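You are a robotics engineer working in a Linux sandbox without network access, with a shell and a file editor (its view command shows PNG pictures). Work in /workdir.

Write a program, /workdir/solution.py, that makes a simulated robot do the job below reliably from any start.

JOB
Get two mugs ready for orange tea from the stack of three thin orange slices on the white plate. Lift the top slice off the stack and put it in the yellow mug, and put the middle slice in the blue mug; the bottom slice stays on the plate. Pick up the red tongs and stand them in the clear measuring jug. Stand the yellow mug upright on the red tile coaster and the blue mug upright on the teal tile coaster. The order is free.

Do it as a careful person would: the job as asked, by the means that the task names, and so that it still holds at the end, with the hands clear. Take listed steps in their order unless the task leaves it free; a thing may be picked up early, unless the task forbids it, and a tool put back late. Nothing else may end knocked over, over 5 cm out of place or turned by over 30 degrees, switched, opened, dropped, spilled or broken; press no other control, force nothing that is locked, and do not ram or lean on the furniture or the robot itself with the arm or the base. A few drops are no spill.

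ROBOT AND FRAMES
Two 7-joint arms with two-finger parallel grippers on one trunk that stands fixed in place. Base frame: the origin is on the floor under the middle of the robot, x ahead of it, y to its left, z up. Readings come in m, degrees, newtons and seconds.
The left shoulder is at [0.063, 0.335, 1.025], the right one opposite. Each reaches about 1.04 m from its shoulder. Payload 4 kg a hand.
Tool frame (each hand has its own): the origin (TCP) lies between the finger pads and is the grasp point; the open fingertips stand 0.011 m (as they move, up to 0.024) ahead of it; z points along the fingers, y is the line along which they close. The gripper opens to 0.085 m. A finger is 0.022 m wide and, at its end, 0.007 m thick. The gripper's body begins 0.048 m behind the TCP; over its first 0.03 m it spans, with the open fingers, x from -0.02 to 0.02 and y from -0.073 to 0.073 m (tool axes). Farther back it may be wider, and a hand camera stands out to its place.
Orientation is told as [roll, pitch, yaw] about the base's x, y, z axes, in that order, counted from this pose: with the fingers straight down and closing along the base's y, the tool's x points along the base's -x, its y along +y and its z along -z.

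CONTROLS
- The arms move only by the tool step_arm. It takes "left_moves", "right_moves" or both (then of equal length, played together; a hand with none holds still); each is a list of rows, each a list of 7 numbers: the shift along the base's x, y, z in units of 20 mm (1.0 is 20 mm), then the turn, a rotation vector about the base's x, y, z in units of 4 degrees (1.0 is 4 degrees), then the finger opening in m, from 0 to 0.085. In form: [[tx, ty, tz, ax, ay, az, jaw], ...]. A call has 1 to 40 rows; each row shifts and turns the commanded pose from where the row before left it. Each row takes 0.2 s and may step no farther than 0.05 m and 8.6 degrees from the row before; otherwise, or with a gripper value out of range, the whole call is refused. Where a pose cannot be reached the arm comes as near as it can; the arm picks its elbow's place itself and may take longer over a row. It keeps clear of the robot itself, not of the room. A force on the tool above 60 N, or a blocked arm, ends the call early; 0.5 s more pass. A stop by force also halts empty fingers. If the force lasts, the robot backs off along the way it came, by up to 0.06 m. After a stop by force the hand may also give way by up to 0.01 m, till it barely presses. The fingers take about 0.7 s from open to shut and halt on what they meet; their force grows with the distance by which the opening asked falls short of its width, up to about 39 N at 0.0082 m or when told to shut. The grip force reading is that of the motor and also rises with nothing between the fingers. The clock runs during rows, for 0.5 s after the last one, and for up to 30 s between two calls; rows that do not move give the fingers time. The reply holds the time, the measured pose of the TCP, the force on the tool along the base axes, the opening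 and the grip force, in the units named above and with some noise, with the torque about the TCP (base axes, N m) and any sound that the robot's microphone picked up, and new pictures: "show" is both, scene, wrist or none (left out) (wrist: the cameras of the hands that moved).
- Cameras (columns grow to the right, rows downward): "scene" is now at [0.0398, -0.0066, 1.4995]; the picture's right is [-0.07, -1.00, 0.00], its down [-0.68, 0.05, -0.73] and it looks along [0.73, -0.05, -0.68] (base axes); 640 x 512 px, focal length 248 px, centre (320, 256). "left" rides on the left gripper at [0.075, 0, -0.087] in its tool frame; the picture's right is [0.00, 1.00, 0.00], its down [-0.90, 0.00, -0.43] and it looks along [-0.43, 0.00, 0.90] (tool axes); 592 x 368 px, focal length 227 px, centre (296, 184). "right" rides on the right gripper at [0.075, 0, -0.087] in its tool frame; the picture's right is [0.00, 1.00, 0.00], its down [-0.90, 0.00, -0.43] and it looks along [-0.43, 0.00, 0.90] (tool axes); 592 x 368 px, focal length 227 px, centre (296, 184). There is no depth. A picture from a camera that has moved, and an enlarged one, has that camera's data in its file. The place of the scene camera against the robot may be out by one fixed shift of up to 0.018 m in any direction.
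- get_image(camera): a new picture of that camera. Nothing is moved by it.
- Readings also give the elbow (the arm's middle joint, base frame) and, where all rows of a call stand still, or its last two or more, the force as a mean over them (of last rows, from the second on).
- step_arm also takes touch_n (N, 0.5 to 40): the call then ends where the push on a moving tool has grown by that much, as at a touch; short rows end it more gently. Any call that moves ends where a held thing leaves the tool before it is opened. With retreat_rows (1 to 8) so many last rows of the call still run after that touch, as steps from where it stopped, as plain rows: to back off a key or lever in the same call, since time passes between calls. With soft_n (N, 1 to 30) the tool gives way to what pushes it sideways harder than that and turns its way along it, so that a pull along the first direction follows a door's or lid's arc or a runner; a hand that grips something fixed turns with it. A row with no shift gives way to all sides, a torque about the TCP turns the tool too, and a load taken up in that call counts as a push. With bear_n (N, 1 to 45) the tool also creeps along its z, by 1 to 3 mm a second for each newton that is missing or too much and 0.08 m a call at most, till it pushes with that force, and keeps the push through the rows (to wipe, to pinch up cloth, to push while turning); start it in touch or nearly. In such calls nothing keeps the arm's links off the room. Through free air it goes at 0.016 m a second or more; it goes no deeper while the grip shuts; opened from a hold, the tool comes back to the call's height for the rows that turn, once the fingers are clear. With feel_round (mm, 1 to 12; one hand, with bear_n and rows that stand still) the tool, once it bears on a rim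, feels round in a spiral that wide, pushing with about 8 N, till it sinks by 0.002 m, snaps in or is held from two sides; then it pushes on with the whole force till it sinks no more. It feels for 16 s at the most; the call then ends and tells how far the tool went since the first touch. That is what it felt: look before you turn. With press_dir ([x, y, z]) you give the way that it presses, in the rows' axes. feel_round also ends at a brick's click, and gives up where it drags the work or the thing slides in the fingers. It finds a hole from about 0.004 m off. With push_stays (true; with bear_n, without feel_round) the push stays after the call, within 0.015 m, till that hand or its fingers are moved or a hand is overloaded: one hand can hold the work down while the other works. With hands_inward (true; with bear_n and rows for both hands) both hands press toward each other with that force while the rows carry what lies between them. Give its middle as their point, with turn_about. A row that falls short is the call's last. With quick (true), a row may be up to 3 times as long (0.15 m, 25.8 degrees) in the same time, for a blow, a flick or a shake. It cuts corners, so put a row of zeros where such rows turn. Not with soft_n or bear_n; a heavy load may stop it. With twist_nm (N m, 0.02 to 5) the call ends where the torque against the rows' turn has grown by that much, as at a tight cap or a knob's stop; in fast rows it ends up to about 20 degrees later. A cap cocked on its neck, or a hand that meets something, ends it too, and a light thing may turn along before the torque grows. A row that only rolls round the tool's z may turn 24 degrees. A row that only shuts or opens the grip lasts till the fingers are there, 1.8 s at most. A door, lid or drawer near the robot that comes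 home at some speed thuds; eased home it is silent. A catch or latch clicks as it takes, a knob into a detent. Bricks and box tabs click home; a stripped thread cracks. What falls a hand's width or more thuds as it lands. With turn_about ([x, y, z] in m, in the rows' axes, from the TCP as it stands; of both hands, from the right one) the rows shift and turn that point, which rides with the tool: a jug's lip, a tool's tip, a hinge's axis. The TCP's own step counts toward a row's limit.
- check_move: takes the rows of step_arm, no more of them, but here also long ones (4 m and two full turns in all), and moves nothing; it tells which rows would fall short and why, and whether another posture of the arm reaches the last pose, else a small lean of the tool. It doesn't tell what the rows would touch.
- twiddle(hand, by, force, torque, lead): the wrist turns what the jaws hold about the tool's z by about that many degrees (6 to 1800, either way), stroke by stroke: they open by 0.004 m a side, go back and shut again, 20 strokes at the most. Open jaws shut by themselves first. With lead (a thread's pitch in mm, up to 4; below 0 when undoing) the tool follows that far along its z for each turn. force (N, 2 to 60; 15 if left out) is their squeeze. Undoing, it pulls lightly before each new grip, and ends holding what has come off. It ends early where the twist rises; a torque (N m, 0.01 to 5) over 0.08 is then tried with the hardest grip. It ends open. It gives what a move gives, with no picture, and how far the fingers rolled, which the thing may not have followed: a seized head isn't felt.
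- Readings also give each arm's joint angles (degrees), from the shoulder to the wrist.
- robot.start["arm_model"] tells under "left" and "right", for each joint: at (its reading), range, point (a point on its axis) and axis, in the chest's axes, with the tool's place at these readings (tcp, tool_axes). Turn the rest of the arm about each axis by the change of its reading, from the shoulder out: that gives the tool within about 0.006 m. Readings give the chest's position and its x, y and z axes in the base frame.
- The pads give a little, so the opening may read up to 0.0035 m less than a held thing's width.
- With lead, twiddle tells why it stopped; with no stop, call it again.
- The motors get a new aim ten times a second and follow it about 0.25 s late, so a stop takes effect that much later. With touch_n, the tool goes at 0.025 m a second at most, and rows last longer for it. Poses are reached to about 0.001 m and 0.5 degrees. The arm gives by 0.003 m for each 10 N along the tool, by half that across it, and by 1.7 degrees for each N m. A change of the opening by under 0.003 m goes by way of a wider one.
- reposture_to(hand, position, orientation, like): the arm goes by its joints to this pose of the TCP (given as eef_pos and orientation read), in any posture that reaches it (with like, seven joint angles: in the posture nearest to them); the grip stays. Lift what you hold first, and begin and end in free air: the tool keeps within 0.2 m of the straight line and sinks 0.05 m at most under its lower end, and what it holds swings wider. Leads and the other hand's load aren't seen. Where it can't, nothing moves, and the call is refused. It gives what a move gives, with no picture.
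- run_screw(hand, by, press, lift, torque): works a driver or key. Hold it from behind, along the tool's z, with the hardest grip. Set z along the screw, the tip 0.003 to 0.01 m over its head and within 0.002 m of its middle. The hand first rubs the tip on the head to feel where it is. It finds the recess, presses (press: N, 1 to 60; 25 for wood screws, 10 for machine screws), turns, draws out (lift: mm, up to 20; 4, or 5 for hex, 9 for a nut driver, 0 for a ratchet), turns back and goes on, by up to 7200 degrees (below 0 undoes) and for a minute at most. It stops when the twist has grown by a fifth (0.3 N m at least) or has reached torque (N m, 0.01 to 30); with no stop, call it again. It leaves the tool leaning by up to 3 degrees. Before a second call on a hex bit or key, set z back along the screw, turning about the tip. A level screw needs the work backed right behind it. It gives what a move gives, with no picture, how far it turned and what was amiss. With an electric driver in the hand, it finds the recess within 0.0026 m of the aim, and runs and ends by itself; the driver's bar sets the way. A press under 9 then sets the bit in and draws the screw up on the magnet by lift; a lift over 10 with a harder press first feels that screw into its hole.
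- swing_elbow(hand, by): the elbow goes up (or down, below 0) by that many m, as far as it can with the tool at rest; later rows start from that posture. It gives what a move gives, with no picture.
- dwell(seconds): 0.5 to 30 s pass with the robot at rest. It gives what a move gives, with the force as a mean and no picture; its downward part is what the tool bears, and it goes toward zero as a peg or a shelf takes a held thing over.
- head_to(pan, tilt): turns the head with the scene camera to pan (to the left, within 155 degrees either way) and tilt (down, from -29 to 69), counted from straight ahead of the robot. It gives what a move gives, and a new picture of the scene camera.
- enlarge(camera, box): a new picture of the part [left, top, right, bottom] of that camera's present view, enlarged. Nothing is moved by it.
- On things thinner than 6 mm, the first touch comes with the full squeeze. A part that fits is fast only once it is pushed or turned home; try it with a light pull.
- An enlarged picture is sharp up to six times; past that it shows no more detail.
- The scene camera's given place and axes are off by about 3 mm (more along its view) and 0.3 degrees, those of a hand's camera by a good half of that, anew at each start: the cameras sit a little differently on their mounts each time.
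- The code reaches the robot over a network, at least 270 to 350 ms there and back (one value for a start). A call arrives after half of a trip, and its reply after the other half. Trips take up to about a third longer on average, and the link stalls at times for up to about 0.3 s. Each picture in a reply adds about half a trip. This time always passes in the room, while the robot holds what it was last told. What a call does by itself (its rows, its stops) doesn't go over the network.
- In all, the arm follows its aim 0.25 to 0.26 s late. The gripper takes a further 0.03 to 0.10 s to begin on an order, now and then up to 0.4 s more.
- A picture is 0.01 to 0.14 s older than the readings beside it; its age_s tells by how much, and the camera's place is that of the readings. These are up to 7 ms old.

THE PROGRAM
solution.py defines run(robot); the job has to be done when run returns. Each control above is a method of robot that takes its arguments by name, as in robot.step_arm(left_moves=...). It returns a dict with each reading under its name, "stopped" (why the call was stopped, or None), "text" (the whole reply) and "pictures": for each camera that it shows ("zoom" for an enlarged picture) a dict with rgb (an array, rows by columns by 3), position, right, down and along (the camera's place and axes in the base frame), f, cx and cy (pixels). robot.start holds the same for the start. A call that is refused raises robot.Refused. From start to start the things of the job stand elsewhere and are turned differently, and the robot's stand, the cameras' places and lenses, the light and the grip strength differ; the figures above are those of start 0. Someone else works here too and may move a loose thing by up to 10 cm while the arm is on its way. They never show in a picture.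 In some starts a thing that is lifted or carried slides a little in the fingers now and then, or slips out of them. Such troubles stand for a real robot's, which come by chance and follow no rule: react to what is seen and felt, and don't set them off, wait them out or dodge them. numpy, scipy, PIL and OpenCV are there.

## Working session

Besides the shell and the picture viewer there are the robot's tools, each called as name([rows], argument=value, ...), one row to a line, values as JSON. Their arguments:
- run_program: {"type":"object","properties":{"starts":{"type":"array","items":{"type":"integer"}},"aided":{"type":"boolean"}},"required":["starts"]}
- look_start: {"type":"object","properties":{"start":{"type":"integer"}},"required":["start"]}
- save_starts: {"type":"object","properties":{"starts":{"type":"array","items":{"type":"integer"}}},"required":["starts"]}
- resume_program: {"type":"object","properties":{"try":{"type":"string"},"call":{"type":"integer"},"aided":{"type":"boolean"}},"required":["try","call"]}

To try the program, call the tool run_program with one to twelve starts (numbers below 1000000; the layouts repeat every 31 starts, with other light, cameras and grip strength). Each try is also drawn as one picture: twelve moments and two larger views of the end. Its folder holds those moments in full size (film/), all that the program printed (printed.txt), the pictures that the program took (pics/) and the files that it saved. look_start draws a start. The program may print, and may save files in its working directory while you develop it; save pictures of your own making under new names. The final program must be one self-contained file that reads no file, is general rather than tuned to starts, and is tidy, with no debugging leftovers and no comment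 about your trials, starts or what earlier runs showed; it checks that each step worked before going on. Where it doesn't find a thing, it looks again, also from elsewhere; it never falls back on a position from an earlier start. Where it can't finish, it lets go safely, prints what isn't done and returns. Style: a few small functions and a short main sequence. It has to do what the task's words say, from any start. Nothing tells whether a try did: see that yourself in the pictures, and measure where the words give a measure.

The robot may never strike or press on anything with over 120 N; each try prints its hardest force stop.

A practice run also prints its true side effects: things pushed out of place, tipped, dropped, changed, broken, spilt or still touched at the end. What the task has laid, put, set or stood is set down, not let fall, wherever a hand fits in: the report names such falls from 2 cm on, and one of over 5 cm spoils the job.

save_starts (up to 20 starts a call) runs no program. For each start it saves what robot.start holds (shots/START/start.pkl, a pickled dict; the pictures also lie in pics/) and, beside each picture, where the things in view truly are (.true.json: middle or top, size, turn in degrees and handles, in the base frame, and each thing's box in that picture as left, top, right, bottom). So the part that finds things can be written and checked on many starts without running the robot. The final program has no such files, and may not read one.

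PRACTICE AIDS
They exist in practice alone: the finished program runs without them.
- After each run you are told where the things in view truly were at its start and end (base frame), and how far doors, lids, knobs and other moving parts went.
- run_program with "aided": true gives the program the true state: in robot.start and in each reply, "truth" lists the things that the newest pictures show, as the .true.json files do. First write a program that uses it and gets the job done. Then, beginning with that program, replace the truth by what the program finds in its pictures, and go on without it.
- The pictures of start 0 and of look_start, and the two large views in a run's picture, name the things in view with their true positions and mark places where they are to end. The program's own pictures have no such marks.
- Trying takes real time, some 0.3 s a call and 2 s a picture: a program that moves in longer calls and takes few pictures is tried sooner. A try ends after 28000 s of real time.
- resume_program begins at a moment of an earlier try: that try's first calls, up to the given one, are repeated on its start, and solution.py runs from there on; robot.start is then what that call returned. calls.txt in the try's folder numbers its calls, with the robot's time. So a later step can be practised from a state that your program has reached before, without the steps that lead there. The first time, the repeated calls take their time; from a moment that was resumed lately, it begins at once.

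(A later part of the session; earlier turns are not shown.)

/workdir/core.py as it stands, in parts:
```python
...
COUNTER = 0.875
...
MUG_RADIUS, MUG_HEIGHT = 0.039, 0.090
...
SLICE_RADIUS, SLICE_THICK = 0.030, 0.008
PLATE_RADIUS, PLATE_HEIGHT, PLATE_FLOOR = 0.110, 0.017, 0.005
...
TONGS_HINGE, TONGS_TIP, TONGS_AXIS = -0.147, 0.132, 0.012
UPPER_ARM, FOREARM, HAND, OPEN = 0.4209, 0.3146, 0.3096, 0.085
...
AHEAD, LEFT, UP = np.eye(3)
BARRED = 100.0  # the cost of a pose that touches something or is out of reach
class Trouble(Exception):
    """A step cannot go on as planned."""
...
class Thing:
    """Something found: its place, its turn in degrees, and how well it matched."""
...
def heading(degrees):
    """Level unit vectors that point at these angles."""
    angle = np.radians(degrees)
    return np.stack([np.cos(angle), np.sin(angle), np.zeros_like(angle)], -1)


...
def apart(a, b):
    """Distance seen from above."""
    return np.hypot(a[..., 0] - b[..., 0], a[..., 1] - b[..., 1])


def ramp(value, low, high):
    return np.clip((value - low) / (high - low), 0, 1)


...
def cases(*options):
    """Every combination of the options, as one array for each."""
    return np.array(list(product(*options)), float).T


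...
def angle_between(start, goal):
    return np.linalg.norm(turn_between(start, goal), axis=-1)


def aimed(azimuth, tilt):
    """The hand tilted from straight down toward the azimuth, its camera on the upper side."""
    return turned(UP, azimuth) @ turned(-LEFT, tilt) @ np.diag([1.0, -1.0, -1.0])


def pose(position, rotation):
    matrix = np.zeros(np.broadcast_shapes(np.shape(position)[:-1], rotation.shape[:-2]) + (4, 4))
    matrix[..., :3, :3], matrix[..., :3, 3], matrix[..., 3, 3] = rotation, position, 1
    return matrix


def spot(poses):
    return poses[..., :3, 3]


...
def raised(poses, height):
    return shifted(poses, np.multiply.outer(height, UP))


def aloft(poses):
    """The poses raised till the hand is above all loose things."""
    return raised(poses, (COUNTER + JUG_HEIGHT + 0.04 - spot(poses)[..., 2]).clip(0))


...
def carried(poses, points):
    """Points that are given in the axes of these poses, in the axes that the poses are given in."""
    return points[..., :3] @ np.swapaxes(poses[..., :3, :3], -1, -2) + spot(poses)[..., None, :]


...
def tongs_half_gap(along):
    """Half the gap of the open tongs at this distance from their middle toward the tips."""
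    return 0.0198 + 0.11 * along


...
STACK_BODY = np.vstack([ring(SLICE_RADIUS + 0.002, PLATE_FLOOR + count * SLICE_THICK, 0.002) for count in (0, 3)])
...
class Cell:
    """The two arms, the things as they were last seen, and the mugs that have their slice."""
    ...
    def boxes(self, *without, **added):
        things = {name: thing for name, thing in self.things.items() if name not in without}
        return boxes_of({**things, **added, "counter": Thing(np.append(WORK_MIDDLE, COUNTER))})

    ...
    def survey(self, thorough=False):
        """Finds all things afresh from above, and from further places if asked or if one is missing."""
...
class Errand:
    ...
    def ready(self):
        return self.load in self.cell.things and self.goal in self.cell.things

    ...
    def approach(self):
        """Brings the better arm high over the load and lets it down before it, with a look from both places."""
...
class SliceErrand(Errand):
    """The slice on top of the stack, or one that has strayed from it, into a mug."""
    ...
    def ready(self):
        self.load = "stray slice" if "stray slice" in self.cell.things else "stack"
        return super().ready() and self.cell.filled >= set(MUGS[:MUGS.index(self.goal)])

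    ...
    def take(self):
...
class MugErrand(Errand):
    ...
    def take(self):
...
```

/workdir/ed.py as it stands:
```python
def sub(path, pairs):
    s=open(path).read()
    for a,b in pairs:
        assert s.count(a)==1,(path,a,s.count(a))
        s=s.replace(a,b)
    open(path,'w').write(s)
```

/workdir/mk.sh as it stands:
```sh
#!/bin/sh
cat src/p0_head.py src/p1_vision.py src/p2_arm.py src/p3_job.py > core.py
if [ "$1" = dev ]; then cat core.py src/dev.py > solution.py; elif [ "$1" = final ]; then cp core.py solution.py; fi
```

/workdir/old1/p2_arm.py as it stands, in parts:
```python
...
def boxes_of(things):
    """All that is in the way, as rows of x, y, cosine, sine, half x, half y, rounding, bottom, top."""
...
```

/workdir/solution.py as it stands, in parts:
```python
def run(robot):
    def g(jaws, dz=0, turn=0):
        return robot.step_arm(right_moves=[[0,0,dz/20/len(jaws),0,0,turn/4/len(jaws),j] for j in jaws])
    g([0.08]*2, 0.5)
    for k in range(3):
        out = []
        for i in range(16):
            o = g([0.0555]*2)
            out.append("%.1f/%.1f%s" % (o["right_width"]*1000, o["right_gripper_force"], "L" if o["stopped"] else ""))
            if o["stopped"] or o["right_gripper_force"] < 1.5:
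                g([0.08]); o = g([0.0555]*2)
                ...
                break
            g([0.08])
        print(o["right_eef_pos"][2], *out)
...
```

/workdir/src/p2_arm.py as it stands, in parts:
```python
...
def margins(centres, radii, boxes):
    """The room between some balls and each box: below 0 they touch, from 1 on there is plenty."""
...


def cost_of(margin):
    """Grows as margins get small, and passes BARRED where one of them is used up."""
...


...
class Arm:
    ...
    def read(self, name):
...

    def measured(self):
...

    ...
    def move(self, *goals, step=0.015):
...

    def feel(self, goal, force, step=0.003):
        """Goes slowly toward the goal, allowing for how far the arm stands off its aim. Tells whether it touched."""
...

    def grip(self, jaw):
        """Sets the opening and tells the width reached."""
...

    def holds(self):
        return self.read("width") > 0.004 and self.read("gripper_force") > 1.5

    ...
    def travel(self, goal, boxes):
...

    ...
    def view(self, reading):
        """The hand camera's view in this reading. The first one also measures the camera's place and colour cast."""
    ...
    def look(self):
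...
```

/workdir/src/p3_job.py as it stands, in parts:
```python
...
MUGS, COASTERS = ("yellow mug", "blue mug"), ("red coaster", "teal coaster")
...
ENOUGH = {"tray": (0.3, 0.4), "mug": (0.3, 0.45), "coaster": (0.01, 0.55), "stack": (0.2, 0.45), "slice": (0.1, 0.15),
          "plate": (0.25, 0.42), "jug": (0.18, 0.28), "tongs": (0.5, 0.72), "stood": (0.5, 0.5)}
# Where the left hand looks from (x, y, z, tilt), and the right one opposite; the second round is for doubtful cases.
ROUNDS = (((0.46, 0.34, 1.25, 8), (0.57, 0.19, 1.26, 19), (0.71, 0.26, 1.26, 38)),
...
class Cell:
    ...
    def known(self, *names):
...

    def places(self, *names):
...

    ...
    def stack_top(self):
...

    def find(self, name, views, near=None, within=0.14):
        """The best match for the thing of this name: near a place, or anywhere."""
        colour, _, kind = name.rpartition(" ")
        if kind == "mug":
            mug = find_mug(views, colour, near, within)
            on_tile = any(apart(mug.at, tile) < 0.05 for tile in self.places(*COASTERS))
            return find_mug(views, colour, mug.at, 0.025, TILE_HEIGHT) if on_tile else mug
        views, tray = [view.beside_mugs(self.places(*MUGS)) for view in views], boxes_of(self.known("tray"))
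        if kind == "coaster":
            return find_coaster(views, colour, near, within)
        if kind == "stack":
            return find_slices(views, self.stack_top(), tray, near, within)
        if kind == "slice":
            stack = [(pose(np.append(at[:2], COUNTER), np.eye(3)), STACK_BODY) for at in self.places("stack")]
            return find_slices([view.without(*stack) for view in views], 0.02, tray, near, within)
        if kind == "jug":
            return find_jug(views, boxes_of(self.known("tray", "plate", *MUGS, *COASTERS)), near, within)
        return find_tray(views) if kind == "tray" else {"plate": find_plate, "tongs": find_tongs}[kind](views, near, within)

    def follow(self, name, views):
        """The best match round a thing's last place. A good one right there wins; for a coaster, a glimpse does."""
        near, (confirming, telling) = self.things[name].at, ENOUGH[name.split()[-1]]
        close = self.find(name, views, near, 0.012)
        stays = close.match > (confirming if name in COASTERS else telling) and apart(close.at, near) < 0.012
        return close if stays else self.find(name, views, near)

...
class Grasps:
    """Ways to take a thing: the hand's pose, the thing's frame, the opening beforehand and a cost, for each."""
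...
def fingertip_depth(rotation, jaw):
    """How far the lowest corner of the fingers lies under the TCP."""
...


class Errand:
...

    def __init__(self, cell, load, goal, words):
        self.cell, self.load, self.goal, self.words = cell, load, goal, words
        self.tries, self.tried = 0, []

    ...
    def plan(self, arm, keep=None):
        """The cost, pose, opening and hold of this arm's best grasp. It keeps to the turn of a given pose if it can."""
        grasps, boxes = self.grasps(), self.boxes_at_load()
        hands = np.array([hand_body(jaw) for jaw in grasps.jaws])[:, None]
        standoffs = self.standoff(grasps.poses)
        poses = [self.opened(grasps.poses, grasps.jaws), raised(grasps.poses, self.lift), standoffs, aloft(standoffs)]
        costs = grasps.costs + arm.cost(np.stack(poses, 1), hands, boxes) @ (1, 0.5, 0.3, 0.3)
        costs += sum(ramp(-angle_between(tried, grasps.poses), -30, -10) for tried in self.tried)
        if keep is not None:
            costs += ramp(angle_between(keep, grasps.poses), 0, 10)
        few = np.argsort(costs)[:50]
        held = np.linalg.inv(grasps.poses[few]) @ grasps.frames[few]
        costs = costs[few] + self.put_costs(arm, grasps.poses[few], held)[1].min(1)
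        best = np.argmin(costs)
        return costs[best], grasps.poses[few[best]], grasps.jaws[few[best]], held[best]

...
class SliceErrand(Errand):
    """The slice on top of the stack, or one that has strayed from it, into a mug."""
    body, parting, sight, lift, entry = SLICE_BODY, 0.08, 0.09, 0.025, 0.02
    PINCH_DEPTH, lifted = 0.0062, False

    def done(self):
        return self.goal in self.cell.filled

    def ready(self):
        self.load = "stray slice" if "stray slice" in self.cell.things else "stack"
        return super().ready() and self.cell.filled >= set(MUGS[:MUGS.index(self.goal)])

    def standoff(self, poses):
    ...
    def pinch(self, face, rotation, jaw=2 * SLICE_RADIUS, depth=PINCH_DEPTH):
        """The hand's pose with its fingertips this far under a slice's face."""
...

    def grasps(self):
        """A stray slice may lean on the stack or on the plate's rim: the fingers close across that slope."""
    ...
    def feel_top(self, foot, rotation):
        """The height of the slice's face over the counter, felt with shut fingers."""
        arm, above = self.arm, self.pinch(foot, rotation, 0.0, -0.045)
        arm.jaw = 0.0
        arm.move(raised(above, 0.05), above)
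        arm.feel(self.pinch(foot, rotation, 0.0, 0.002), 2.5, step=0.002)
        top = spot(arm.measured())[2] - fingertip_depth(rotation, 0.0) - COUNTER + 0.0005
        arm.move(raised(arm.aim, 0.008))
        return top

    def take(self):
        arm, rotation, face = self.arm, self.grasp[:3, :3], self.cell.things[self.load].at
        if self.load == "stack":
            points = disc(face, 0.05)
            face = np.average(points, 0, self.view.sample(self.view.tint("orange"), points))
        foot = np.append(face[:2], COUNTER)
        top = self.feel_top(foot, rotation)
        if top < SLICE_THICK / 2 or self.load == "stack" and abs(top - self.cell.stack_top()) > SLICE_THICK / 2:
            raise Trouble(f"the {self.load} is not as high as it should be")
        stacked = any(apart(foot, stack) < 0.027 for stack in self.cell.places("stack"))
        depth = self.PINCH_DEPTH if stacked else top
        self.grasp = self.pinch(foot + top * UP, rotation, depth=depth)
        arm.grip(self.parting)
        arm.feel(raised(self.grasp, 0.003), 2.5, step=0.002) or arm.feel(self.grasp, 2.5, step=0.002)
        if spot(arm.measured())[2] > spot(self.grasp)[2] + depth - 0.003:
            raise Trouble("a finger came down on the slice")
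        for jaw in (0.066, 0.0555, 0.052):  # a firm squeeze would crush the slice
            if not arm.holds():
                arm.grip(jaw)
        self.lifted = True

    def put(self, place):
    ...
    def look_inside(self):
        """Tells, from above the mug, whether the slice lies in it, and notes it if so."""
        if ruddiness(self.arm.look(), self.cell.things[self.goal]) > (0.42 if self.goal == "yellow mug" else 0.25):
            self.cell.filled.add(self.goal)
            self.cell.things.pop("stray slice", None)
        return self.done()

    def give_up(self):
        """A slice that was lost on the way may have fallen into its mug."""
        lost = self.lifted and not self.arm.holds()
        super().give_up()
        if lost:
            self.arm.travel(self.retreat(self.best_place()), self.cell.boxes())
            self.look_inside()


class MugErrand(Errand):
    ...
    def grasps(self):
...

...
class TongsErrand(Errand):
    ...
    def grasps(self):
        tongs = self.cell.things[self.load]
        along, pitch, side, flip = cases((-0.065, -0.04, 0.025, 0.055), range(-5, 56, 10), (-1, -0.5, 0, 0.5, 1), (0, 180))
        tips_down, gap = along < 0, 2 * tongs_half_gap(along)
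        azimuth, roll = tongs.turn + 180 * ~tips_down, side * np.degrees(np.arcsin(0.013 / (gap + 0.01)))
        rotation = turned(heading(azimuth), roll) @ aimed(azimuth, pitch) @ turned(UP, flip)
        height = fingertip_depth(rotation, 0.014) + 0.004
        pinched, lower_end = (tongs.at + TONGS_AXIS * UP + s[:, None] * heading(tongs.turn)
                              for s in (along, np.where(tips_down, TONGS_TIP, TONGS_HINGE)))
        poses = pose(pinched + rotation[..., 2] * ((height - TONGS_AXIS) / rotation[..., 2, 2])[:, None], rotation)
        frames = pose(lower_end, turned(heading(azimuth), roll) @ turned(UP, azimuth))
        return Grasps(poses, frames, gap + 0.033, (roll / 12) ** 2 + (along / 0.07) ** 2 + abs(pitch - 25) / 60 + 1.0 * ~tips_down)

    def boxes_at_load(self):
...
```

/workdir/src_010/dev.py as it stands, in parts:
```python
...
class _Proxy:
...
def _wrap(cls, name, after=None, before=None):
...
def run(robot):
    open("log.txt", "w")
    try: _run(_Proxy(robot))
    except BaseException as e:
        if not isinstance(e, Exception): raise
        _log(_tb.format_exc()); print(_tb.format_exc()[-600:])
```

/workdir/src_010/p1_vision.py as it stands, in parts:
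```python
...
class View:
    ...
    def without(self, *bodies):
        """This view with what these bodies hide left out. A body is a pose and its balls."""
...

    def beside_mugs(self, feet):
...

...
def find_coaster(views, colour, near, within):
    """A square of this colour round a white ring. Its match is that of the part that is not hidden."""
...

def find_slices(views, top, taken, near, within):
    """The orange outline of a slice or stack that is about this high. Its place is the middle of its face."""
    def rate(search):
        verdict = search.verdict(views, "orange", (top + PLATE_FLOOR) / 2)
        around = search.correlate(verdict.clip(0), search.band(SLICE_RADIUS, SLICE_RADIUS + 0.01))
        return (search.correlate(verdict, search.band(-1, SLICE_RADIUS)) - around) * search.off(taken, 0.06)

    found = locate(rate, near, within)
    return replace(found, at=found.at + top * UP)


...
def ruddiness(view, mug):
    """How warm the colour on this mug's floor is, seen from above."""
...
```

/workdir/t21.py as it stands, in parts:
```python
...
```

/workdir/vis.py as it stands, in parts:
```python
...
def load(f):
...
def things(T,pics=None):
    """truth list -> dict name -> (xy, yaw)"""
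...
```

```bash
cd /workdir && mkdir -p src_018 && cp src/*.py src_018/ && python3 - <<'E'
from ed import sub
sub('src/p2_arm.py',[('self.read("gripper_force") > 1.5','self.read("gripper_force") > 0.8')])
sub('src/p1_vision.py',[
('''def find_slices(views, top, taken, near, within):
    """The orange outline of a slice or stack that is about this high. Its place is the middle of its face."""
    def rate(search):
        verdict = search.verdict(views, "orange", (top + PLATE_FLOOR) / 2)
''','''def find_slices(views, bottom, top, taken, near, within):
    """The orange outline of a slice or stack between these heights. Its place is the middle of its face."""
    def rate(search):
        verdict = search.verdict(views, "orange", (bottom + top) / 2)
''')])
sub('src/p3_job.py',[
('"stood": (0.5, 0.5)}','"stood": (0.33, 0.33)}'),
('''        views, tray = [view.beside_mugs(self.places(*MUGS)) for view in views], boxes_of(self.known("tray"))
        if kind == "coaster":
            return find_coaster(views, colour, near, within)
        if kind == "stack":
            return find_slices(views, self.stack_top(), tray, near, within)
        if kind == "slice":
            stack = [(pose(np.append(at[:2], COUNTER), np.eye(3)), STACK_BODY) for at in self.places("stack")]
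            return find_slices([view.without(*stack) for view in views], 0.02, tray, near, within)
''','''        if kind == "slice":
            return self.find_stray(views, near, within)
        views = [view.beside_mugs(self.places(*MUGS)) for view in views]
        if kind == "coaster":
            return find_coaster(views, colour, near, within)
        if kind == "stack":
            return find_slices(views, PLATE_FLOOR, self.stack_top(), boxes_of(self.known("tray")), near, within)
'''),
('''    def follow(self, name, views):''','''    def find_on_rim(self, views, mug):
        """The best match for a slice that lies across the rim of the mug at this place."""
        rim = mug[2] - COUNTER + MUG_HEIGHT
        return find_slices(views, rim, rim + SLICE_THICK, boxes_of({}), mug, MUG_RADIUS + 0.005)

    def find_stray(self, views, near, within):
        """A single slice on a mug's rim, else the best match for one on the counter or the plate."""
        for mug in self.places(*MUGS):
            if (found := self.find_on_rim(views, mug)).match > ON_RIM:
                return found
        stack = [(pose(np.append(at[:2], COUNTER), np.eye(3)), STACK_BODY) for at in self.places("stack")]
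        views = [view.beside_mugs(self.places(*MUGS)).without(*stack) for view in views]
        return find_slices(views, PLATE_FLOOR, 0.02, boxes_of(self.known("tray")), near, within)

    def follow(self, name, views):'''),
('''# Where the left hand looks from''','''ON_RIM = 0.55  # the match that tells a slice on a mug's rim from one inside it
# Where the left hand looks from'''),
('''    def __init__(self, cell, load, goal, words):''','''    change = 30  # how many degrees a grasp should differ from one that failed

    def __init__(self, cell, load, goal, words):'''),
('ramp(-angle_between(tried, grasps.poses), -30, -10)','ramp(-angle_between(tried, grasps.poses), -self.change, -10)'),
('''    PINCH_DEPTH, lifted = 0.0062, False
''','''    change, pinched = 60, False
    PINCH_DEPTH, PINCH_JAW = 0.0062, 0.0555  # a firmer squeeze could crush the slice
'''),
('''        """The height of the slice's face over the counter, felt with shut fingers."""''','''        """The height of the slice's face over its foot, felt with shut fingers."""'''),
('fingertip_depth(rotation, 0.0) - COUNTER + 0.0005','fingertip_depth(rotation, 0.0) - foot[2] + 0.0005'),
('''        foot = np.append(face[:2], COUNTER)
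        top = self.feel_top(foot, rotation)
''','''        on_mug = face[2] > COUNTER + MUG_HEIGHT
        foot = face - SLICE_THICK * UP if on_mug else np.append(face[:2], COUNTER)
        top = self.feel_top(foot, rotation)
'''),
('''        stacked = any(apart(foot, stack) < 0.027 for stack in self.cell.places("stack"))
        depth = self.PINCH_DEPTH if stacked else top
        self.grasp = self.pinch(foot + top * UP, rotation, depth=depth)
        arm.grip(self.parting)
        arm.feel(raised(self.grasp, 0.003), 2.5, step=0.002) or arm.feel(self.grasp, 2.5, step=0.002)
        if spot(arm.measured())[2] > spot(self.grasp)[2] + depth - 0.003:
            raise Trouble("a finger came down on the slice")
        for jaw in (0.066, 0.0555, 0.052):  # a firm squeeze would crush the slice
            if not arm.holds():
                arm.grip(jaw)
        self.lifted = True
''','''        perched = on_mug or any(apart(foot, stack) < 0.027 for stack in self.cell.places("stack"))
        lowest = self.pinch(foot + top * UP, rotation, depth=self.PINCH_DEPTH if perched else top + 0.008)
        arm.grip(self.parting)
        if arm.feel(raised(lowest, 0.003), 2.5, step=0.002) or arm.feel(lowest, 2.5, step=0.002):
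            if spot(arm.aim)[2] - fingertip_depth(rotation, self.parting) > foot[2] + top - 0.003:
                raise Trouble("a finger came down on the slice")
            arm.move(raised(arm.aim, fingertip_depth(rotation, self.PINCH_JAW) - fingertip_depth(rotation, self.parting)))
        self.grasp, self.pinched = arm.aim, True
        arm.grip(self.PINCH_JAW)
        if not arm.holds():
            raise Trouble("the slice is not between the fingers")
'''),
('''        if ruddiness(self.arm.look(), self.cell.things[self.goal]) > (0.42 if self.goal == "yellow mug" else 0.25):
            self.cell.filled''','''        view, mug = self.arm.look(), self.cell.things[self.goal]
        orange = ruddiness(view, mug) > (0.42 if self.goal == "yellow mug" else 0.25)
        if orange and self.cell.find_on_rim([view], mug.at).match < ON_RIM:
            self.cell.filled'''),
('lost = self.lifted and not','lost = self.pinched and not'),
('''        tongs = self.cell.things[self.load]
        along, pitch, side, flip = cases((-0.065, -0.04, 0.025, 0.055), range(-5, 56, 10), (-1, -0.5, 0, 0.5, 1), (0, 180))
        tips_down, gap = along < 0, 2 * tongs_half_gap(along)
        azimuth, roll = tongs.turn + 180 * ~tips_down, side * np.degrees(np.arcsin(0.013 / (gap + 0.01)))
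''','''        """Tongs that lie far off are taken askew; the shutting fingers turn them into line."""
        tongs = self.cell.things[self.load]
        along, pitch, side, flip, skew = cases((-0.065, -0.04, 0.025, 0.055), range(-5, 56, 10), (-1, -0.5, 0, 0.5, 1),
                                               (0, 180), range(-40, 41, 20))
        tips_down, gap = along < 0, 2 * tongs_half_gap(along)
        width = (gap + 0.04 * abs(np.sin(np.radians(skew)))) / np.cos(np.radians(skew))
        azimuth, roll = tongs.turn + skew + 180 * ~tips_down, side * np.degrees(np.arcsin(0.013 / (gap + 0.01)))
'''),
('''        pinched, lower_end = (tongs.at + TONGS_AXIS * UP + s[:, None] * heading(tongs.turn)
                              for s in (along, np.where(tips_down, TONGS_TIP, TONGS_HINGE)))
''','''        pinched = tongs.at + TONGS_AXIS * UP + along[:, None] * heading(tongs.turn)
        lower_end = pinched + abs(np.where(tips_down, TONGS_TIP, TONGS_HINGE) - along)[:, None] * heading(azimuth)
'''),
('''        return Grasps(poses, frames, gap + 0.033, (roll / 12) ** 2 + (along / 0.07) ** 2 + abs(pitch - 25) / 60 + 1.0 * ~tips_down)
''','''        others = boxes_of(self.cell.known("tray", "plate", "jug", *MUGS, *COASTERS))
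        swing = abs(skew) / 5 + cost_of(margins(carried(frames, self.body), self.body[:, 3], others)) + BARRED * (width > 0.072)
        costs = (roll / 12) ** 2 + (along / 0.07) ** 2 + abs(pitch - 25) / 60 + 1.0 * ~tips_down + swing * (skew != 0)
        return Grasps(poses, frames, (width + 0.033).clip(max=OPEN), costs)
'''),
])
E
./mk.sh dev; time python3 t21.py | tail -15
```

```text
0.8 0.1    3    3    7    5    2    2    2    2    5    5    3    3
0.85 0.1    3    3    7    6    2    2    2    3    6    8    3    3
0.9 0.1    3    4    7    9    3    2    2    3    6   10    4    3
0.95 0.1    4    5   64   13    5    3    3    4    8   20    6    3
1.0 0.1    4    8   99   16    8    4    4    7   16   99    9    4
0.8 0.3    3    3    3    5    2    2    2    2    3    5    3    3
0.85 0.3    3    3    4    8    3    2    2    2    3    9    3    3
0.9 0.3    3    3    7   13    4    2    2    2    5   13    5    3
0.95 0.3    3    3    8   15    6    2    2    3    8   16    8    3
1.0 0.3    4    4   10   99    9    3    3    3   10   99   10    4
0.8 0.5    3    3    3    6    5    2    2    2    2    5    4    3
0.85 0.5    3    3    3    8    5    2    2    2    2    7    7    3
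0.9 0.5    3    3    4   40    8    3    2    2    3   10    9    3
0.95 0.5    3    3    6   99   10    4    3    3    5   13   61    4
1.0 0.5    4    4    8   99   13    5    3    3    8   16   99    6
real	1m16.503s
user	1m7.972s
sys	0m8.729s
```

```bash
cd /workdir && python3 - <<'E'
from ed import sub
sub('src/p3_job.py',[('else top + 0.008)','else top + 0.01)')])
E
cat > rs.sh <<'E'
#!/bin/sh
# usage: rs.sh "filled list" "python extra"   -> solution.py for resume_program
./mk.sh dev
cat >> solution.py <<F

_wrap(Cell, "__init__", lambda s, o, t, *a: s.filled.update([$1]))
$2
_run2 = run
def run(robot):
    robot.start.setdefault("pictures", {}).update(robot.get_image(camera="scene")["pictures"])
    _run2(robot)
F
E
chmod +x rs.sh; ./rs.sh '"yellow mug"' 'CLOCK_CAP = 520'; sed -n '92,96p' runs/018_start40/calls.txt; python3 lg.py 018_start12 58 60 | cut -c1-150 | head -5; grep -n "ERRAND" -B1 runs/018_start33/log.txt | cut -c1-80 | tail -3; grep -B12 "ERRAND the tongs" runs/018_start33/log.txt | grep -E "^[0-9]" | cut -c1-100;  grep -A4 "ERRAND the tongs" runs/018_start33/log.txt | cut -c1-100
```

```text
92 276.0 s step_arm
93 277.4 s step_arm
94 284.8 s step_arm
95 289.5 s reposture_to
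96 295.1 s reposture_to
58 t169 r 1 [ 0.506 -0.144 1.065] err [0.1 -3.9 -0.5] jaw 0.085 w 0.0852 g 0 F [0 -0 0]
59 t174 r 22 [ 0.5 -0.851 1.221] err [0.5 -1.4 1.3] jaw 0.085 w 0.0852 g 0 F [-0 -0 -1]
END False
--
295-    F tongs [0.6941 0.3758 0.875 ] -152 m0.94 d[0.1 0.4 0.0] 0.2s
296:ERRAND the tongs in the jug
117 t345 both 6 [0.7106, 0.259, 1.26] [0.7106, -0.2606, 1.2607] J [6 23 -4 50 8 70 -10] [6 23 -4 50 
118 t350 both 18 [0.5015, 0.8508, 1.2208] [0.5002, -0.8506, 1.2198] J [-38 16 16 80 -11 30 8] [-38 1
ERRAND the tongs in the jug
  PLAN left 2.64 [0.664 0.36  0.906] az28 t25 xaz28 0.2s
  PLAN right 156.71 [0.656 0.353 0.906] az35 t45 xaz21 0.2s
119 t355 reposture_to left J [-49 16 1 80 -0 29 0] [0.4993, 0.8503, 1.2201] 
120 t360 l 21  [0.64  0.346 1.06 ] err [1.6 -0.7 -0.1] jaw 0.078 w 0.0784 g 0 F [-0 1 0] J [-1 23 -1
```

resume_program(try="018_start40", call=94, aided=true)

```text
start 40: the program ran to its end; ended at 534 s after 76 calls; force stops 0; side effects: none; picture: runs/023_start40/film.png
truly, at the start (base frame, m): orange slice middle [0.56, -0.264, 0.9], turned 90.0 degrees; mug middle [0.506, 0.269, 0.92], turned 176.0 degrees; orange slice middle [0.56, -0.264, 0.892], turned 90.0 degrees; mug middle [0.502, 0.018, 0.92], turned -17.0 degrees; tongs middle [0.735, 0.322, 0.89], turned 5.0 degrees; measuring jug middle [0.474, 0.435, 0.947], turned 90.0 degrees; tile coaster middle [0.857, -0.066, 0.879], turned -50.0 degrees; tile coaster middle [0.798, 0.098, 0.879], turned 37.0 degrees
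truly, at the end (base frame, m): orange slice middle [0.524, 0.268, 0.885], turned 86.0 degrees; mug middle [0.506, 0.269, 0.92], turned 176.0 degrees; mug middle [0.502, 0.018, 0.92], turned -17.0 degrees; tongs middle [0.735, 0.322, 0.89], turned 5.0 degrees; measuring jug middle [0.474, 0.435, 0.947], turned 90.0 degrees; tile coaster middle [0.857, -0.066, 0.879], turned -50.0 degrees; tile coaster middle [0.798, 0.098, 0.879], turned 37.0 degrees; orange slice middle [0.56, -0.264, 0.884], turned 90.0 degrees; fruit plate middle [0.577, -0.234, 0.884], turned 90.0 degrees; hand gel bottle middle [0.585, 0.61, 0.975], turned -18.0 degrees; tea tin lid middle [0.652, 0.59, 0.948], turned 90.0 degrees
truly, parts that move: plate drawer slides from 0 (shut) to 425 (open) mm: 0 at the start, 0 to 0 on the way, 0 at the end; linen top drawer slides from 0 (shut) to 425 (open) mm: 0 at the start, 0 to 0 on the way, 0 at the end
Trouble: the stack is not as high as it should be.
Trouble: the stack is not as high as it should be.
Trouble: the stack is not as high as it should be.

  File "solution.py", line 837, in survey
    missing = self.recognise(views + self.tour(ROUNDS[1]))
                                     ~~~~~~~~~^^^^^^^^^^^
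  File "solution.py", line 820, in tour
    reading = self.robot.step_arm(left_moves=rows_through(poses, OPEN).tolist(),
                                  right_moves=rows_through(MIRROR @ poses @ MIRROR, OPEN).tolist(),
                                  show="none" if goal is REST else "wrist")
  File "solution.py", line 1296, in step_arm
    if s.clock > CLOCK_CAP: raise _Cap()
                            ^^^^^^^^^^^^
<run_path>._Cap
```

```bash
cd /workdir && grep -vE "both|reposture" runs/023_start40/log.txt | cut -c1-150 | head -50
```

```text
      T orange slice [0.524, 0.268, 0.885] yaw 86.0 tilt 0 [0.881, 0.889] 
      T mug [0.506, 0.269, 0.92] yaw 176.0 tilt 0 [0.875, 0.965] 
      T orange slice [0.484, 0.023, 0.885] yaw 82.0 tilt 180 [0.881, 0.889] 
      T mug [0.502, 0.018, 0.92] yaw -17.0 tilt 0 [0.875, 0.965] 
      T tongs [0.735, 0.322, 0.89] yaw 5.0 tilt 0 [0.875, 0.905] 
      T measuring jug [0.474, 0.435, 0.947] yaw 90.0 tilt 0 [0.875, 1.02] 
      T tile coaster [0.857, -0.066, 0.879] yaw -50.0 tilt 0 [0.875, 0.883] 
      T tile coaster [0.798, 0.098, 0.879] yaw 37.0 tilt 0 [0.875, 0.883] 
SURVEY {}
      T orange slice [0.56, -0.264, 0.884] yaw 90.0 tilt 0 [0.88, 0.888] 
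      T fruit plate [0.577, -0.234, 0.884] yaw 90.0 tilt 0 [0.875, 0.892] 
    F tray [0.706 0.524 0.875] 0 m0.87  0.0s
    F yellow mug [0.5255 0.2655 0.875 ] 172 m0.80  0.9s
    F blue mug [0.486 0.021 0.875] -16 m0.78  0.9s
    F red coaster [ 0.859 -0.067  0.875] 40 m0.89  0.2s
    F teal coaster [0.8   0.097 0.875] 38 m0.87  0.2s
    F stack [ 0.561 -0.264  0.896] 0 m0.88  0.1s
    F stray slice [0.4515 0.5165 0.895 ] 0 m-0.00  0.2s
    F plate [ 0.58  -0.234  0.875] 0 m0.72  0.2s
    F jug [0.4725 0.419  0.875 ] 90 m0.49  1.2s
    F tongs [0.7424 0.3126 0.875 ] 6 m0.92  1.1s
ERRAND a slice in the blue mug
  PLAN left 1.27 [ 0.56  -0.262  0.912] az-75 t30 xaz-75 0.4s
  PLAN right 0.50 [ 0.561 -0.264  0.909] az0 t0 xaz0 0.4s
8 t312 r 18  [ 0.487 -0.264  1.06 ] err [0.9 -0.0 -0.1] jaw 0.080 w 0.0802 g 0 F [1 0 0] J [-6 18 -20 83 6 80 -15] 
9 t313 swing_elbow right J [-6 18 -20 83 6 80 -15] [0.4871, -0.2644, 1.06] 
10 t314 r 1 look [ 0.487 -0.264  1.06 ] err [1.1 -0.4 0.0] jaw 0.080 w 0.0802 g 0 F [1 0 0] J [-6 18 -20 83 6 80 -15] 
    F blue mug [0.4865 0.025  0.875 ] -24 m0.13 d[0.5 4.0 0.0] 0.1s
    F blue mug [0.4865 0.025  0.875 ] -24 m0.13 d[0.5 4.0 0.0] 0.1s
    F stack [ 0.56   -0.2645  0.896 ] 0 m0.90 d[-1.0 -0.5 0.0] 0.0s
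    F plate [ 0.58  -0.234  0.875] 0 m0.48 d[0.0 0.0 0.0] 0.0s
  PLAN right 0.50 [ 0.56  -0.264  0.909] az0 t0 xaz0 0.5s
11 t319 r 17 touch [ 0.484 -0.264  0.984] err [0.1 -0.1 -0.2] jaw 0.080 w 0.0802 g 0 F [-0 -0 -0] J [-5 21 -19 94 8 66 -16] 
12 t320 r 1 look [ 0.484 -0.264  0.984] err [0.1 -0.1 0.1] jaw 0.080 w 0.0802 g 0 F [0 0 0] J [-5 21 -19 94 8 66 -16] 
    F stack [ 0.56   -0.2645  0.896 ] 0 m0.91 d[0.0 0.0 0.0] 0.0s
    F plate [ 0.58  -0.234  0.875] 0 m0.42 d[0.0 0.0 0.0] 0.0s
  PLAN right 0.50 [ 0.56  -0.264  0.909] az0 t0 xaz0 0.6s
13 t324 r 11  [ 0.56  -0.264  0.944] err [0.7 0.8 0.2] jaw 0.000 w 0.0001 g 19 F [-1 -0 0] J [-3 33 -17 83 10 66 -16] 
14 t329 r 25 touch [ 0.56  -0.265  0.912] err [0.9 0.4 14.6] jaw 0.000 w 0.0001 g 15 F [0 0 1] J [-4 35 -18 86 12 61 -17] stopped in row 19 (right han
15 t330 r 2  [ 0.561 -0.264  0.92 ] err [0.6 1.0 0.2] jaw 0.000 w 0.0001 g 20 F [-0 0 -0] J [-4 34 -18 85 11 62 -17] 
  TOP 0.0129 [ 0.5598 -0.2645]
TROUBLE the stack is not as high as it should be
16 t332 r 2  [ 0.56  -0.264  0.92 ] err [0.5 0.9 0.1] jaw 0.080 w 0.0800 g 0 F [-0 0 0] J [-4 34 -18 85 11 62 -17] 
17 t335 r 12  [ 0.485 -0.263  0.994] err [-0.2 1.5 -1.0] jaw 0.080 w 0.0800 g 0 F [1 0 0] J [-5 21 -20 92 8 68 -16] 
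18 t337 r 6  [ 0.485 -0.265  1.06 ] err [0.4 -0.1 -0.5] jaw 0.085 w 0.0845 g 0 F [-1 -0 -0] J [-6 18 -20 84 6 80 -15] 
19 t342 r 18  [ 0.501 -0.85   1.219] err [1.4 0.2 -0.9] jaw 0.085 w 0.0845 g 0 F [-1 -0 1] J [-48 16 2 80 -0 30 0] 
END False
SURVEY {'thorough': True}
    F tray [0.71  0.524 0.875] 0 m0.88 d[4.0 0.0 0.0] 0.0s
    F yellow mug [0.5255 0.2655 0.875 ] 176 m0.80 d[0.0 0.0 0.0] 0.8s
```

```bash
cd /workdir && ./rs.sh '"yellow mug"' 'CLOCK_CAP = 400
_run3 = run
def run(robot):
    p = np.array(robot.start["right_eef_pos"])
    for goal in ((0.512, 0.026, 1.006), (0.512, 0.026, 0.988)):
        d = (np.array(goal) - p) / 0.02; p = np.array(goal)
        print(robot.step_arm(right_moves=[[*(d / 6), 0, 0, 0, 0.0555]] * 6)["stopped"])
    robot.step_arm(right_moves=[[0] * 6 + [0.085]] * 2)
    robot.start.update(robot.step_arm(right_moves=[[0, -2, 1.3, 0, 0, 0, 0.085]] * 8))
    _run3(robot)'; sed -i 's/import traceback as _tb//; s/print(_tb.format_exc()\[-600:\])/print(_tb.format_exc()[-600:] if not isinstance(e, _Cap) else "cap")/' src/dev.py solution.py
```

```text
(no output)
```

resume_program(try="018_start40", call=87, aided=true)

```text
start 40: the program ran to its end; ended at 401 s after 51 calls; force stops 0; side effects: mug is still touched; picture: runs/024_start40/film.png
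truly, at the start (base frame, m): orange slice middle [0.56, -0.264, 0.9], turned 90.0 degrees; mug middle [0.506, 0.269, 0.92], turned 176.0 degrees; orange slice middle [0.56, -0.264, 0.892], turned 90.0 degrees; mug middle [0.502, 0.018, 0.92], turned -17.0 degrees; tongs middle [0.735, 0.322, 0.89], turned 5.0 degrees; measuring jug middle [0.474, 0.435, 0.947], turned 90.0 degrees; tile coaster middle [0.857, -0.066, 0.879], turned -50.0 degrees; tile coaster middle [0.798, 0.098, 0.879], turned 37.0 degrees
truly, at the end (base frame, m): orange slice middle [0.524, 0.268, 0.885], turned 86.0 degrees; mug middle [0.506, 0.27, 0.92], turned 176.0 degrees; mug middle [0.502, 0.018, 0.92], turned -17.0 degrees; tongs middle [0.735, 0.322, 0.89], turned 5.0 degrees; measuring jug middle [0.474, 0.435, 0.947], turned 90.0 degrees; tile coaster middle [0.857, -0.066, 0.879], turned -50.0 degrees; tile coaster middle [0.798, 0.098, 0.879], turned 37.0 degrees; repellent bottle middle [0.58, 0.685, 0.953], turned 16.0 degrees; tea tin lid middle [0.652, 0.59, 0.948], turned 90.0 degrees; hand gel bottle middle [0.585, 0.61, 0.975], turned -18.0 degrees; tea tin middle [0.652, 0.59, 0.914], turned 90.0 degrees; candle jar lid middle [0.675, 0.67, 0.97], turned 90.0 degrees; citronella candle jar middle [0.675, 0.67, 0.925], turned 90.0 degrees; linen top drawer middle [0.65, 0.459, 0.59], slid to 0.0 (shut 0.0, open 0.425); rattan tray middle [0.72, 0.64, 0.902], turned -180.0 degrees
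truly, parts that move: plate drawer slides from 0 (shut) to 425 (open) mm: 0 at the start, 0 to 0 on the way, 0 at the end; linen top drawer slides from 0 (shut) to 425 (open) mm: 0 at the start, 0 to 0 on the way, 0 at the end
None
None
cap
```

```bash
cd /workdir && grep -vE "both|reposture" runs/024_start40/log.txt | sed 's/ J \[[^]]*\]//' | cut -c1-150 | head -62 | tail -55
```

```text
      T tile coaster [0.798, 0.098, 0.879] yaw 37.0 tilt 0 [0.875, 0.883] 
      T orange slice [0.56, -0.264, 0.884] yaw 90.0 tilt 0 [0.88, 0.888] 
      T fruit plate [0.577, -0.234, 0.884] yaw 90.0 tilt 0 [0.875, 0.892] 
SURVEY {}
    F tray [0.706 0.524 0.875] 0 m0.88  0.0s
    F yellow mug [0.526 0.265 0.875] 176 m0.80  0.8s
    F blue mug [0.4865 0.021  0.875 ] -16 m0.50  0.8s
    F red coaster [ 0.859 -0.067  0.875] 40 m0.89  0.2s
    F teal coaster [0.8   0.097 0.875] 38 m0.87  0.2s
    F stack [ 0.561 -0.264  0.896] 0 m0.87  0.1s
    F stray slice [0.5155 0.024  0.973 ] 0 m0.84  0.1s
    F plate [ 0.58  -0.234  0.875] 0 m0.72  0.2s
    F jug [0.4735 0.4175 0.875 ] 90 m0.49  1.1s
    F tongs [0.7416 0.3126 0.875 ] 6 m0.91  1.0s
ERRAND a slice in the blue mug
  PLAN left 0.96 [0.516 0.024 0.986] az0 t0 xaz0 0.4s
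  PLAN right 0.96 [0.516 0.024 0.986] az0 t0 xaz0 0.4s
8 t299 l 24  [0.439 0.025 1.062] err [-1.2 1.1 1.0] jaw 0.080 w 0.0804 g 0 F [1 1 0] 
9 t301 swing_elbow left [0.4395, 0.0255, 1.0622] 
10 t302 l 1 look [0.44  0.026 1.062] err [-0.9 1.5 1.2] jaw 0.080 w 0.0804 g 0 F [0 -0 -0] 
    F yellow mug [0.5245 0.2685 0.875 ] -180 m0.17 d[-1.5 3.5 0.0] 0.1s
    F yellow mug [0.498  0.2365 0.875 ] 24 m0.17 d[-28.0 -28.5 0.0] 0.1s
    F blue mug [0.486 0.023 0.875] -16 m0.44 d[-0.5 2.0 0.0] 0.1s
    F blue mug [0.486 0.023 0.875] -16 m0.44 d[-0.5 2.0 0.0] 0.1s
    F stray slice [0.5135 0.0255 0.973 ] 0 m0.87 d[-2.0 1.5 0.0] 0.0s
    F plate [ 0.577 -0.231  0.875] 0 m0.28 d[-3.0 3.0 0.0] 0.0s
    F plate [ 0.578 -0.23   0.875] 0 m0.28 d[-2.0 4.0 0.0] 0.0s
  PLAN left 1.01 [0.514 0.026 0.986] az0 t0 xaz0 0.4s
11 t304 l 2 touch [0.439 0.025 1.061] err [-0.7 1.3 0.9] jaw 0.080 w 0.0804 g 0 F [0 0 0] 
12 t305 l 1 look [0.439 0.025 1.061] err [-0.7 1.3 0.9] jaw 0.080 w 0.0804 g 0 F [0 -0 -1] 
    F yellow mug [0.524 0.269 0.875] -176 m0.16 d[-2.0 4.0 0.0] 0.1s
    F yellow mug [0.4975 0.236  0.875 ] 24 m0.17 d[-28.5 -29.0 0.0] 0.1s
    F blue mug [0.486  0.0225 0.875 ] -16 m0.44 d[-0.5 1.5 0.0] 0.1s
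    F blue mug [0.486  0.0225 0.875 ] -16 m0.44 d[-0.5 1.5 0.0] 0.1s
    F stray slice [0.514  0.0255 0.973 ] 0 m0.87 d[0.5 0.0 0.0] 0.0s
    F plate [ 0.577 -0.231  0.875] 0 m0.28 d[-3.0 3.0 0.0] 0.0s
    F plate [ 0.578 -0.23   0.875] 0 m0.28 d[-2.0 4.0 0.0] 0.0s
  PLAN left 1.01 [0.514 0.026 0.986] az0 t0 xaz0 0.4s
13 t309 l 11  [0.513 0.026 1.034] err [-1.2 0.1 0.1] jaw 0.000 w 0.0000 g 19 F [1 -0 0] 
14 t314 l 25 touch [0.515 0.025 0.997] err [-0.3 -0.0 9.6] jaw 0.000 w 0.0000 g 14 F [-0 -1 1] stopped in row 21 (left hand): the force on the tool ch
15 t316 l 2  [0.513 0.026 1.005] err [-1.5 0.1 0.6] jaw 0.000 w 0.0000 g 20 F [-1 0 -0] 
  TOP 0.0080 [0.514  0.0255]
16 t317 l 2  [0.514 0.026 1.005] err [-1.4 0.1 0.5] jaw 0.080 w 0.0805 g 0 F [0 1 -0] 
17 t320 l 10 touch [0.516 0.025 0.989] err [0.3 -0.4 0.4] jaw 0.080 w 0.0805 g 0 F [0 -0 -0] 
18 t322 l 3 touch [0.514 0.026 0.986] err [0.6 0.5 0.9] jaw 0.080 w 0.0805 g 0 F [0 0 0] 
19 t323 l 2  [0.514 0.026 0.987] err [0.6 0.5 1.2] jaw 0.056 w 0.0571 g 4 F [0 1 1] 
20 t325 l 5  [0.514 0.026 1.011] err [0.6 0.1 0.6] jaw 0.056 w 0.0571 g 4 F [0 -0 -0] 
      T orange slice [0.514, 0.026, 0.993] yaw 90.0 tilt 1 [0.989, 0.998] tool [-0.4 0.0 18.1]
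  PLACE [0.486 0.021 0.991] az0 t0 xaz0 0.0s
21 t328 l 9  [ 0.509 -0.068  1.011] err [-0.4 0.1 0.1] jaw 0.056 w 0.0571 g 4 F [0 -0 0] 
      T orange slice [0.509, -0.068, 0.993] yaw 90.0 tilt 1 [0.989, 0.998] tool [-0.3 0.1 17.8]
22 t329 l 1 look [ 0.509 -0.068  1.011] err [-0.3 0.1 -0.1] jaw 0.056 w 0.0571 g 4 F [-0 -0 -1] 
    F blue mug [0.484 0.023 0.875] -16 m0.30 d[-2.5 2.0 0.0] 0.1s
    F blue mug [0.484 0.023 0.875] -16 m0.30 d[-2.5 2.0 0.0] 0.1s
    F stack [ 0.5605 -0.262   0.896 ] 0 m0.90 d[-0.5 2.0 0.0] 0.0s
```

```bash
cd /workdir && grep -E "ruddiness|END|T orange" runs/024_start40/log.txt | tail -4 | cut -c1-100; cat > stray_h.py <<'E'


def run(robot):
    open("log.txt", "w")
    robot = _Proxy(robot); cell = Cell(robot); cell.filled.add("yellow mug")
    arm = cell.arms[1]; arm.jaw = 0.0555
    e = SliceErrand(cell, "stack", "blue mug", "x"); e.arm = arm
    for x, y, h in PLACES:
        arm = e.arm
        arm.move(raised(arm.aim, 1.03 - spot(arm.aim)[2]), pose((x, y, 1.03), aimed(0, 0)), pose((x, y, COUNTER + h + 0.021), aimed(0, 0)), step=0.03) if not DROPPED(arm) else None
        arm.grip(0.085); arm.move(aloft(arm.aim)); arm.load = arm.load[:0]
        cell.things.pop("stray slice", None)
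        ok = False; e.tried = []
        for k in range(3):
            if cell.things: arm.travel(arm.rest, cell.boxes())
            cell.survey(thorough=k > 0)
            e.ready()
            if e.load == "stack": print(x, y, "stray not seen"); continue
            try:
                e.approach(); e.take(); e.arm.move(raised(e.arm.aim, e.lift), step=0.008)
                ok = e.arm.holds()
                if ok: break
                raise Trouble("not in hand")
            except Trouble as t:
                print("   ", t); e.tried.append(e.grasp); e.arm.grip(0.085); arm = e.arm; arm.move(aloft(arm.aim))
        t = [t for t in robot.known if "slice" in t["name"]][-1]
        print(x, y, h, "ok" if ok else "FAILED", "tries", k + 1, "seen at", np.round(cell.things.get("stray slice", Thing(0 * UP)).at, 3), "%.2f" % cell.things.get("stray slice", Thing(0)).match)
        if not ok: break
def DROPPED(arm): return False
CLOCK_CAP = 3000
E
./mk.sh dev; cat stray_h.py >> solution.py; cat >> solution.py <<'E'
# plate (.577,-.234), stack (.56,-.264), blue mug (.486,.021) handle -16, tongs (.742,.313)
PLACES = [(0.577, -0.145, 0.03), (0.665, -0.25, 0.06), (0.577, -0.115, 0.03), (0.70, -0.27, 0.05), (0.60, -0.264, 0.03), (0.56, -0.315, 0.03), (0.53, -0.25, 0.03), (0.50, -0.052, 0.10)]
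E
```

```text
      T orange slice [0.485, 0.021, 0.973] yaw 90.0 tilt 1 [0.968, 0.977] tool [-0.1 -0.2 17.5]
      T orange slice [0.485, 0.023, 0.885] yaw 90.0 tilt 0 [0.881, 0.889] tool [0.1 -2.5 105.7]
  V ruddiness 0.81
END True
```

resume_program(try="018_start40", call=87, aided=true)

```text
start 40: the program ran to its end; ended at 524 s after 81 calls; force stops 0; side effects: none; picture: runs/025_start40/film.png
truly, at the start (base frame, m): orange slice middle [0.56, -0.264, 0.9], turned 90.0 degrees; mug middle [0.506, 0.269, 0.92], turned 176.0 degrees; orange slice middle [0.56, -0.264, 0.892], turned 90.0 degrees; mug middle [0.502, 0.018, 0.92], turned -17.0 degrees; tongs middle [0.735, 0.322, 0.89], turned 5.0 degrees; measuring jug middle [0.474, 0.435, 0.947], turned 90.0 degrees; tile coaster middle [0.857, -0.066, 0.879], turned -50.0 degrees; tile coaster middle [0.798, 0.098, 0.879], turned 37.0 degrees
truly, at the end (base frame, m): mug middle [0.506, 0.269, 0.92], turned 176.0 degrees; orange slice middle [0.579, -0.114, 0.891], turned 12.0 degrees; mug middle [0.502, 0.018, 0.92], turned -17.0 degrees; tongs middle [0.735, 0.322, 0.89], turned 5.0 degrees; measuring jug middle [0.474, 0.435, 0.947], turned 90.0 degrees; tile coaster middle [0.857, -0.066, 0.879], turned -50.0 degrees; tile coaster middle [0.798, 0.098, 0.879], turned 37.0 degrees; coffee bag middle [0.62, -0.94, 0.937], turned 75.0 degrees; repellent bottle middle [0.58, 0.685, 0.953], turned 16.0 degrees; candle jar lid middle [0.675, 0.67, 0.97], turned 90.0 degrees; hand gel bottle middle [0.585, 0.61, 0.975], turned -18.0 degrees; citronella candle jar middle [0.675, 0.67, 0.925], turned 90.0 degrees; tea tin lid middle [0.652, 0.59, 0.948], turned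 90.0 degrees; tea tin middle [0.652, 0.59, 0.914], turned 90.0 degrees; rattan tray middle [0.72, 0.64, 0.902], turned -180.0 degrees
truly, parts that move: plate drawer slides from 0 (shut) to 425 (open) mm: 0 at the start, 0 to 0 on the way, 0 at the end
0.577 -0.145 0.03 ok tries 1 seen at [ 0.579 -0.145  0.895] 0.94
0.665 -0.25 0.06 ok tries 1 seen at [ 0.662 -0.248  0.895] 0.96
0.577 -0.115 stray not seen
0.577 -0.115 stray not seen
0.577 -0.115 stray not seen
0.577 -0.115 0.03 FAILED tries 3 seen at [0. 0. 0.] 0.00
```

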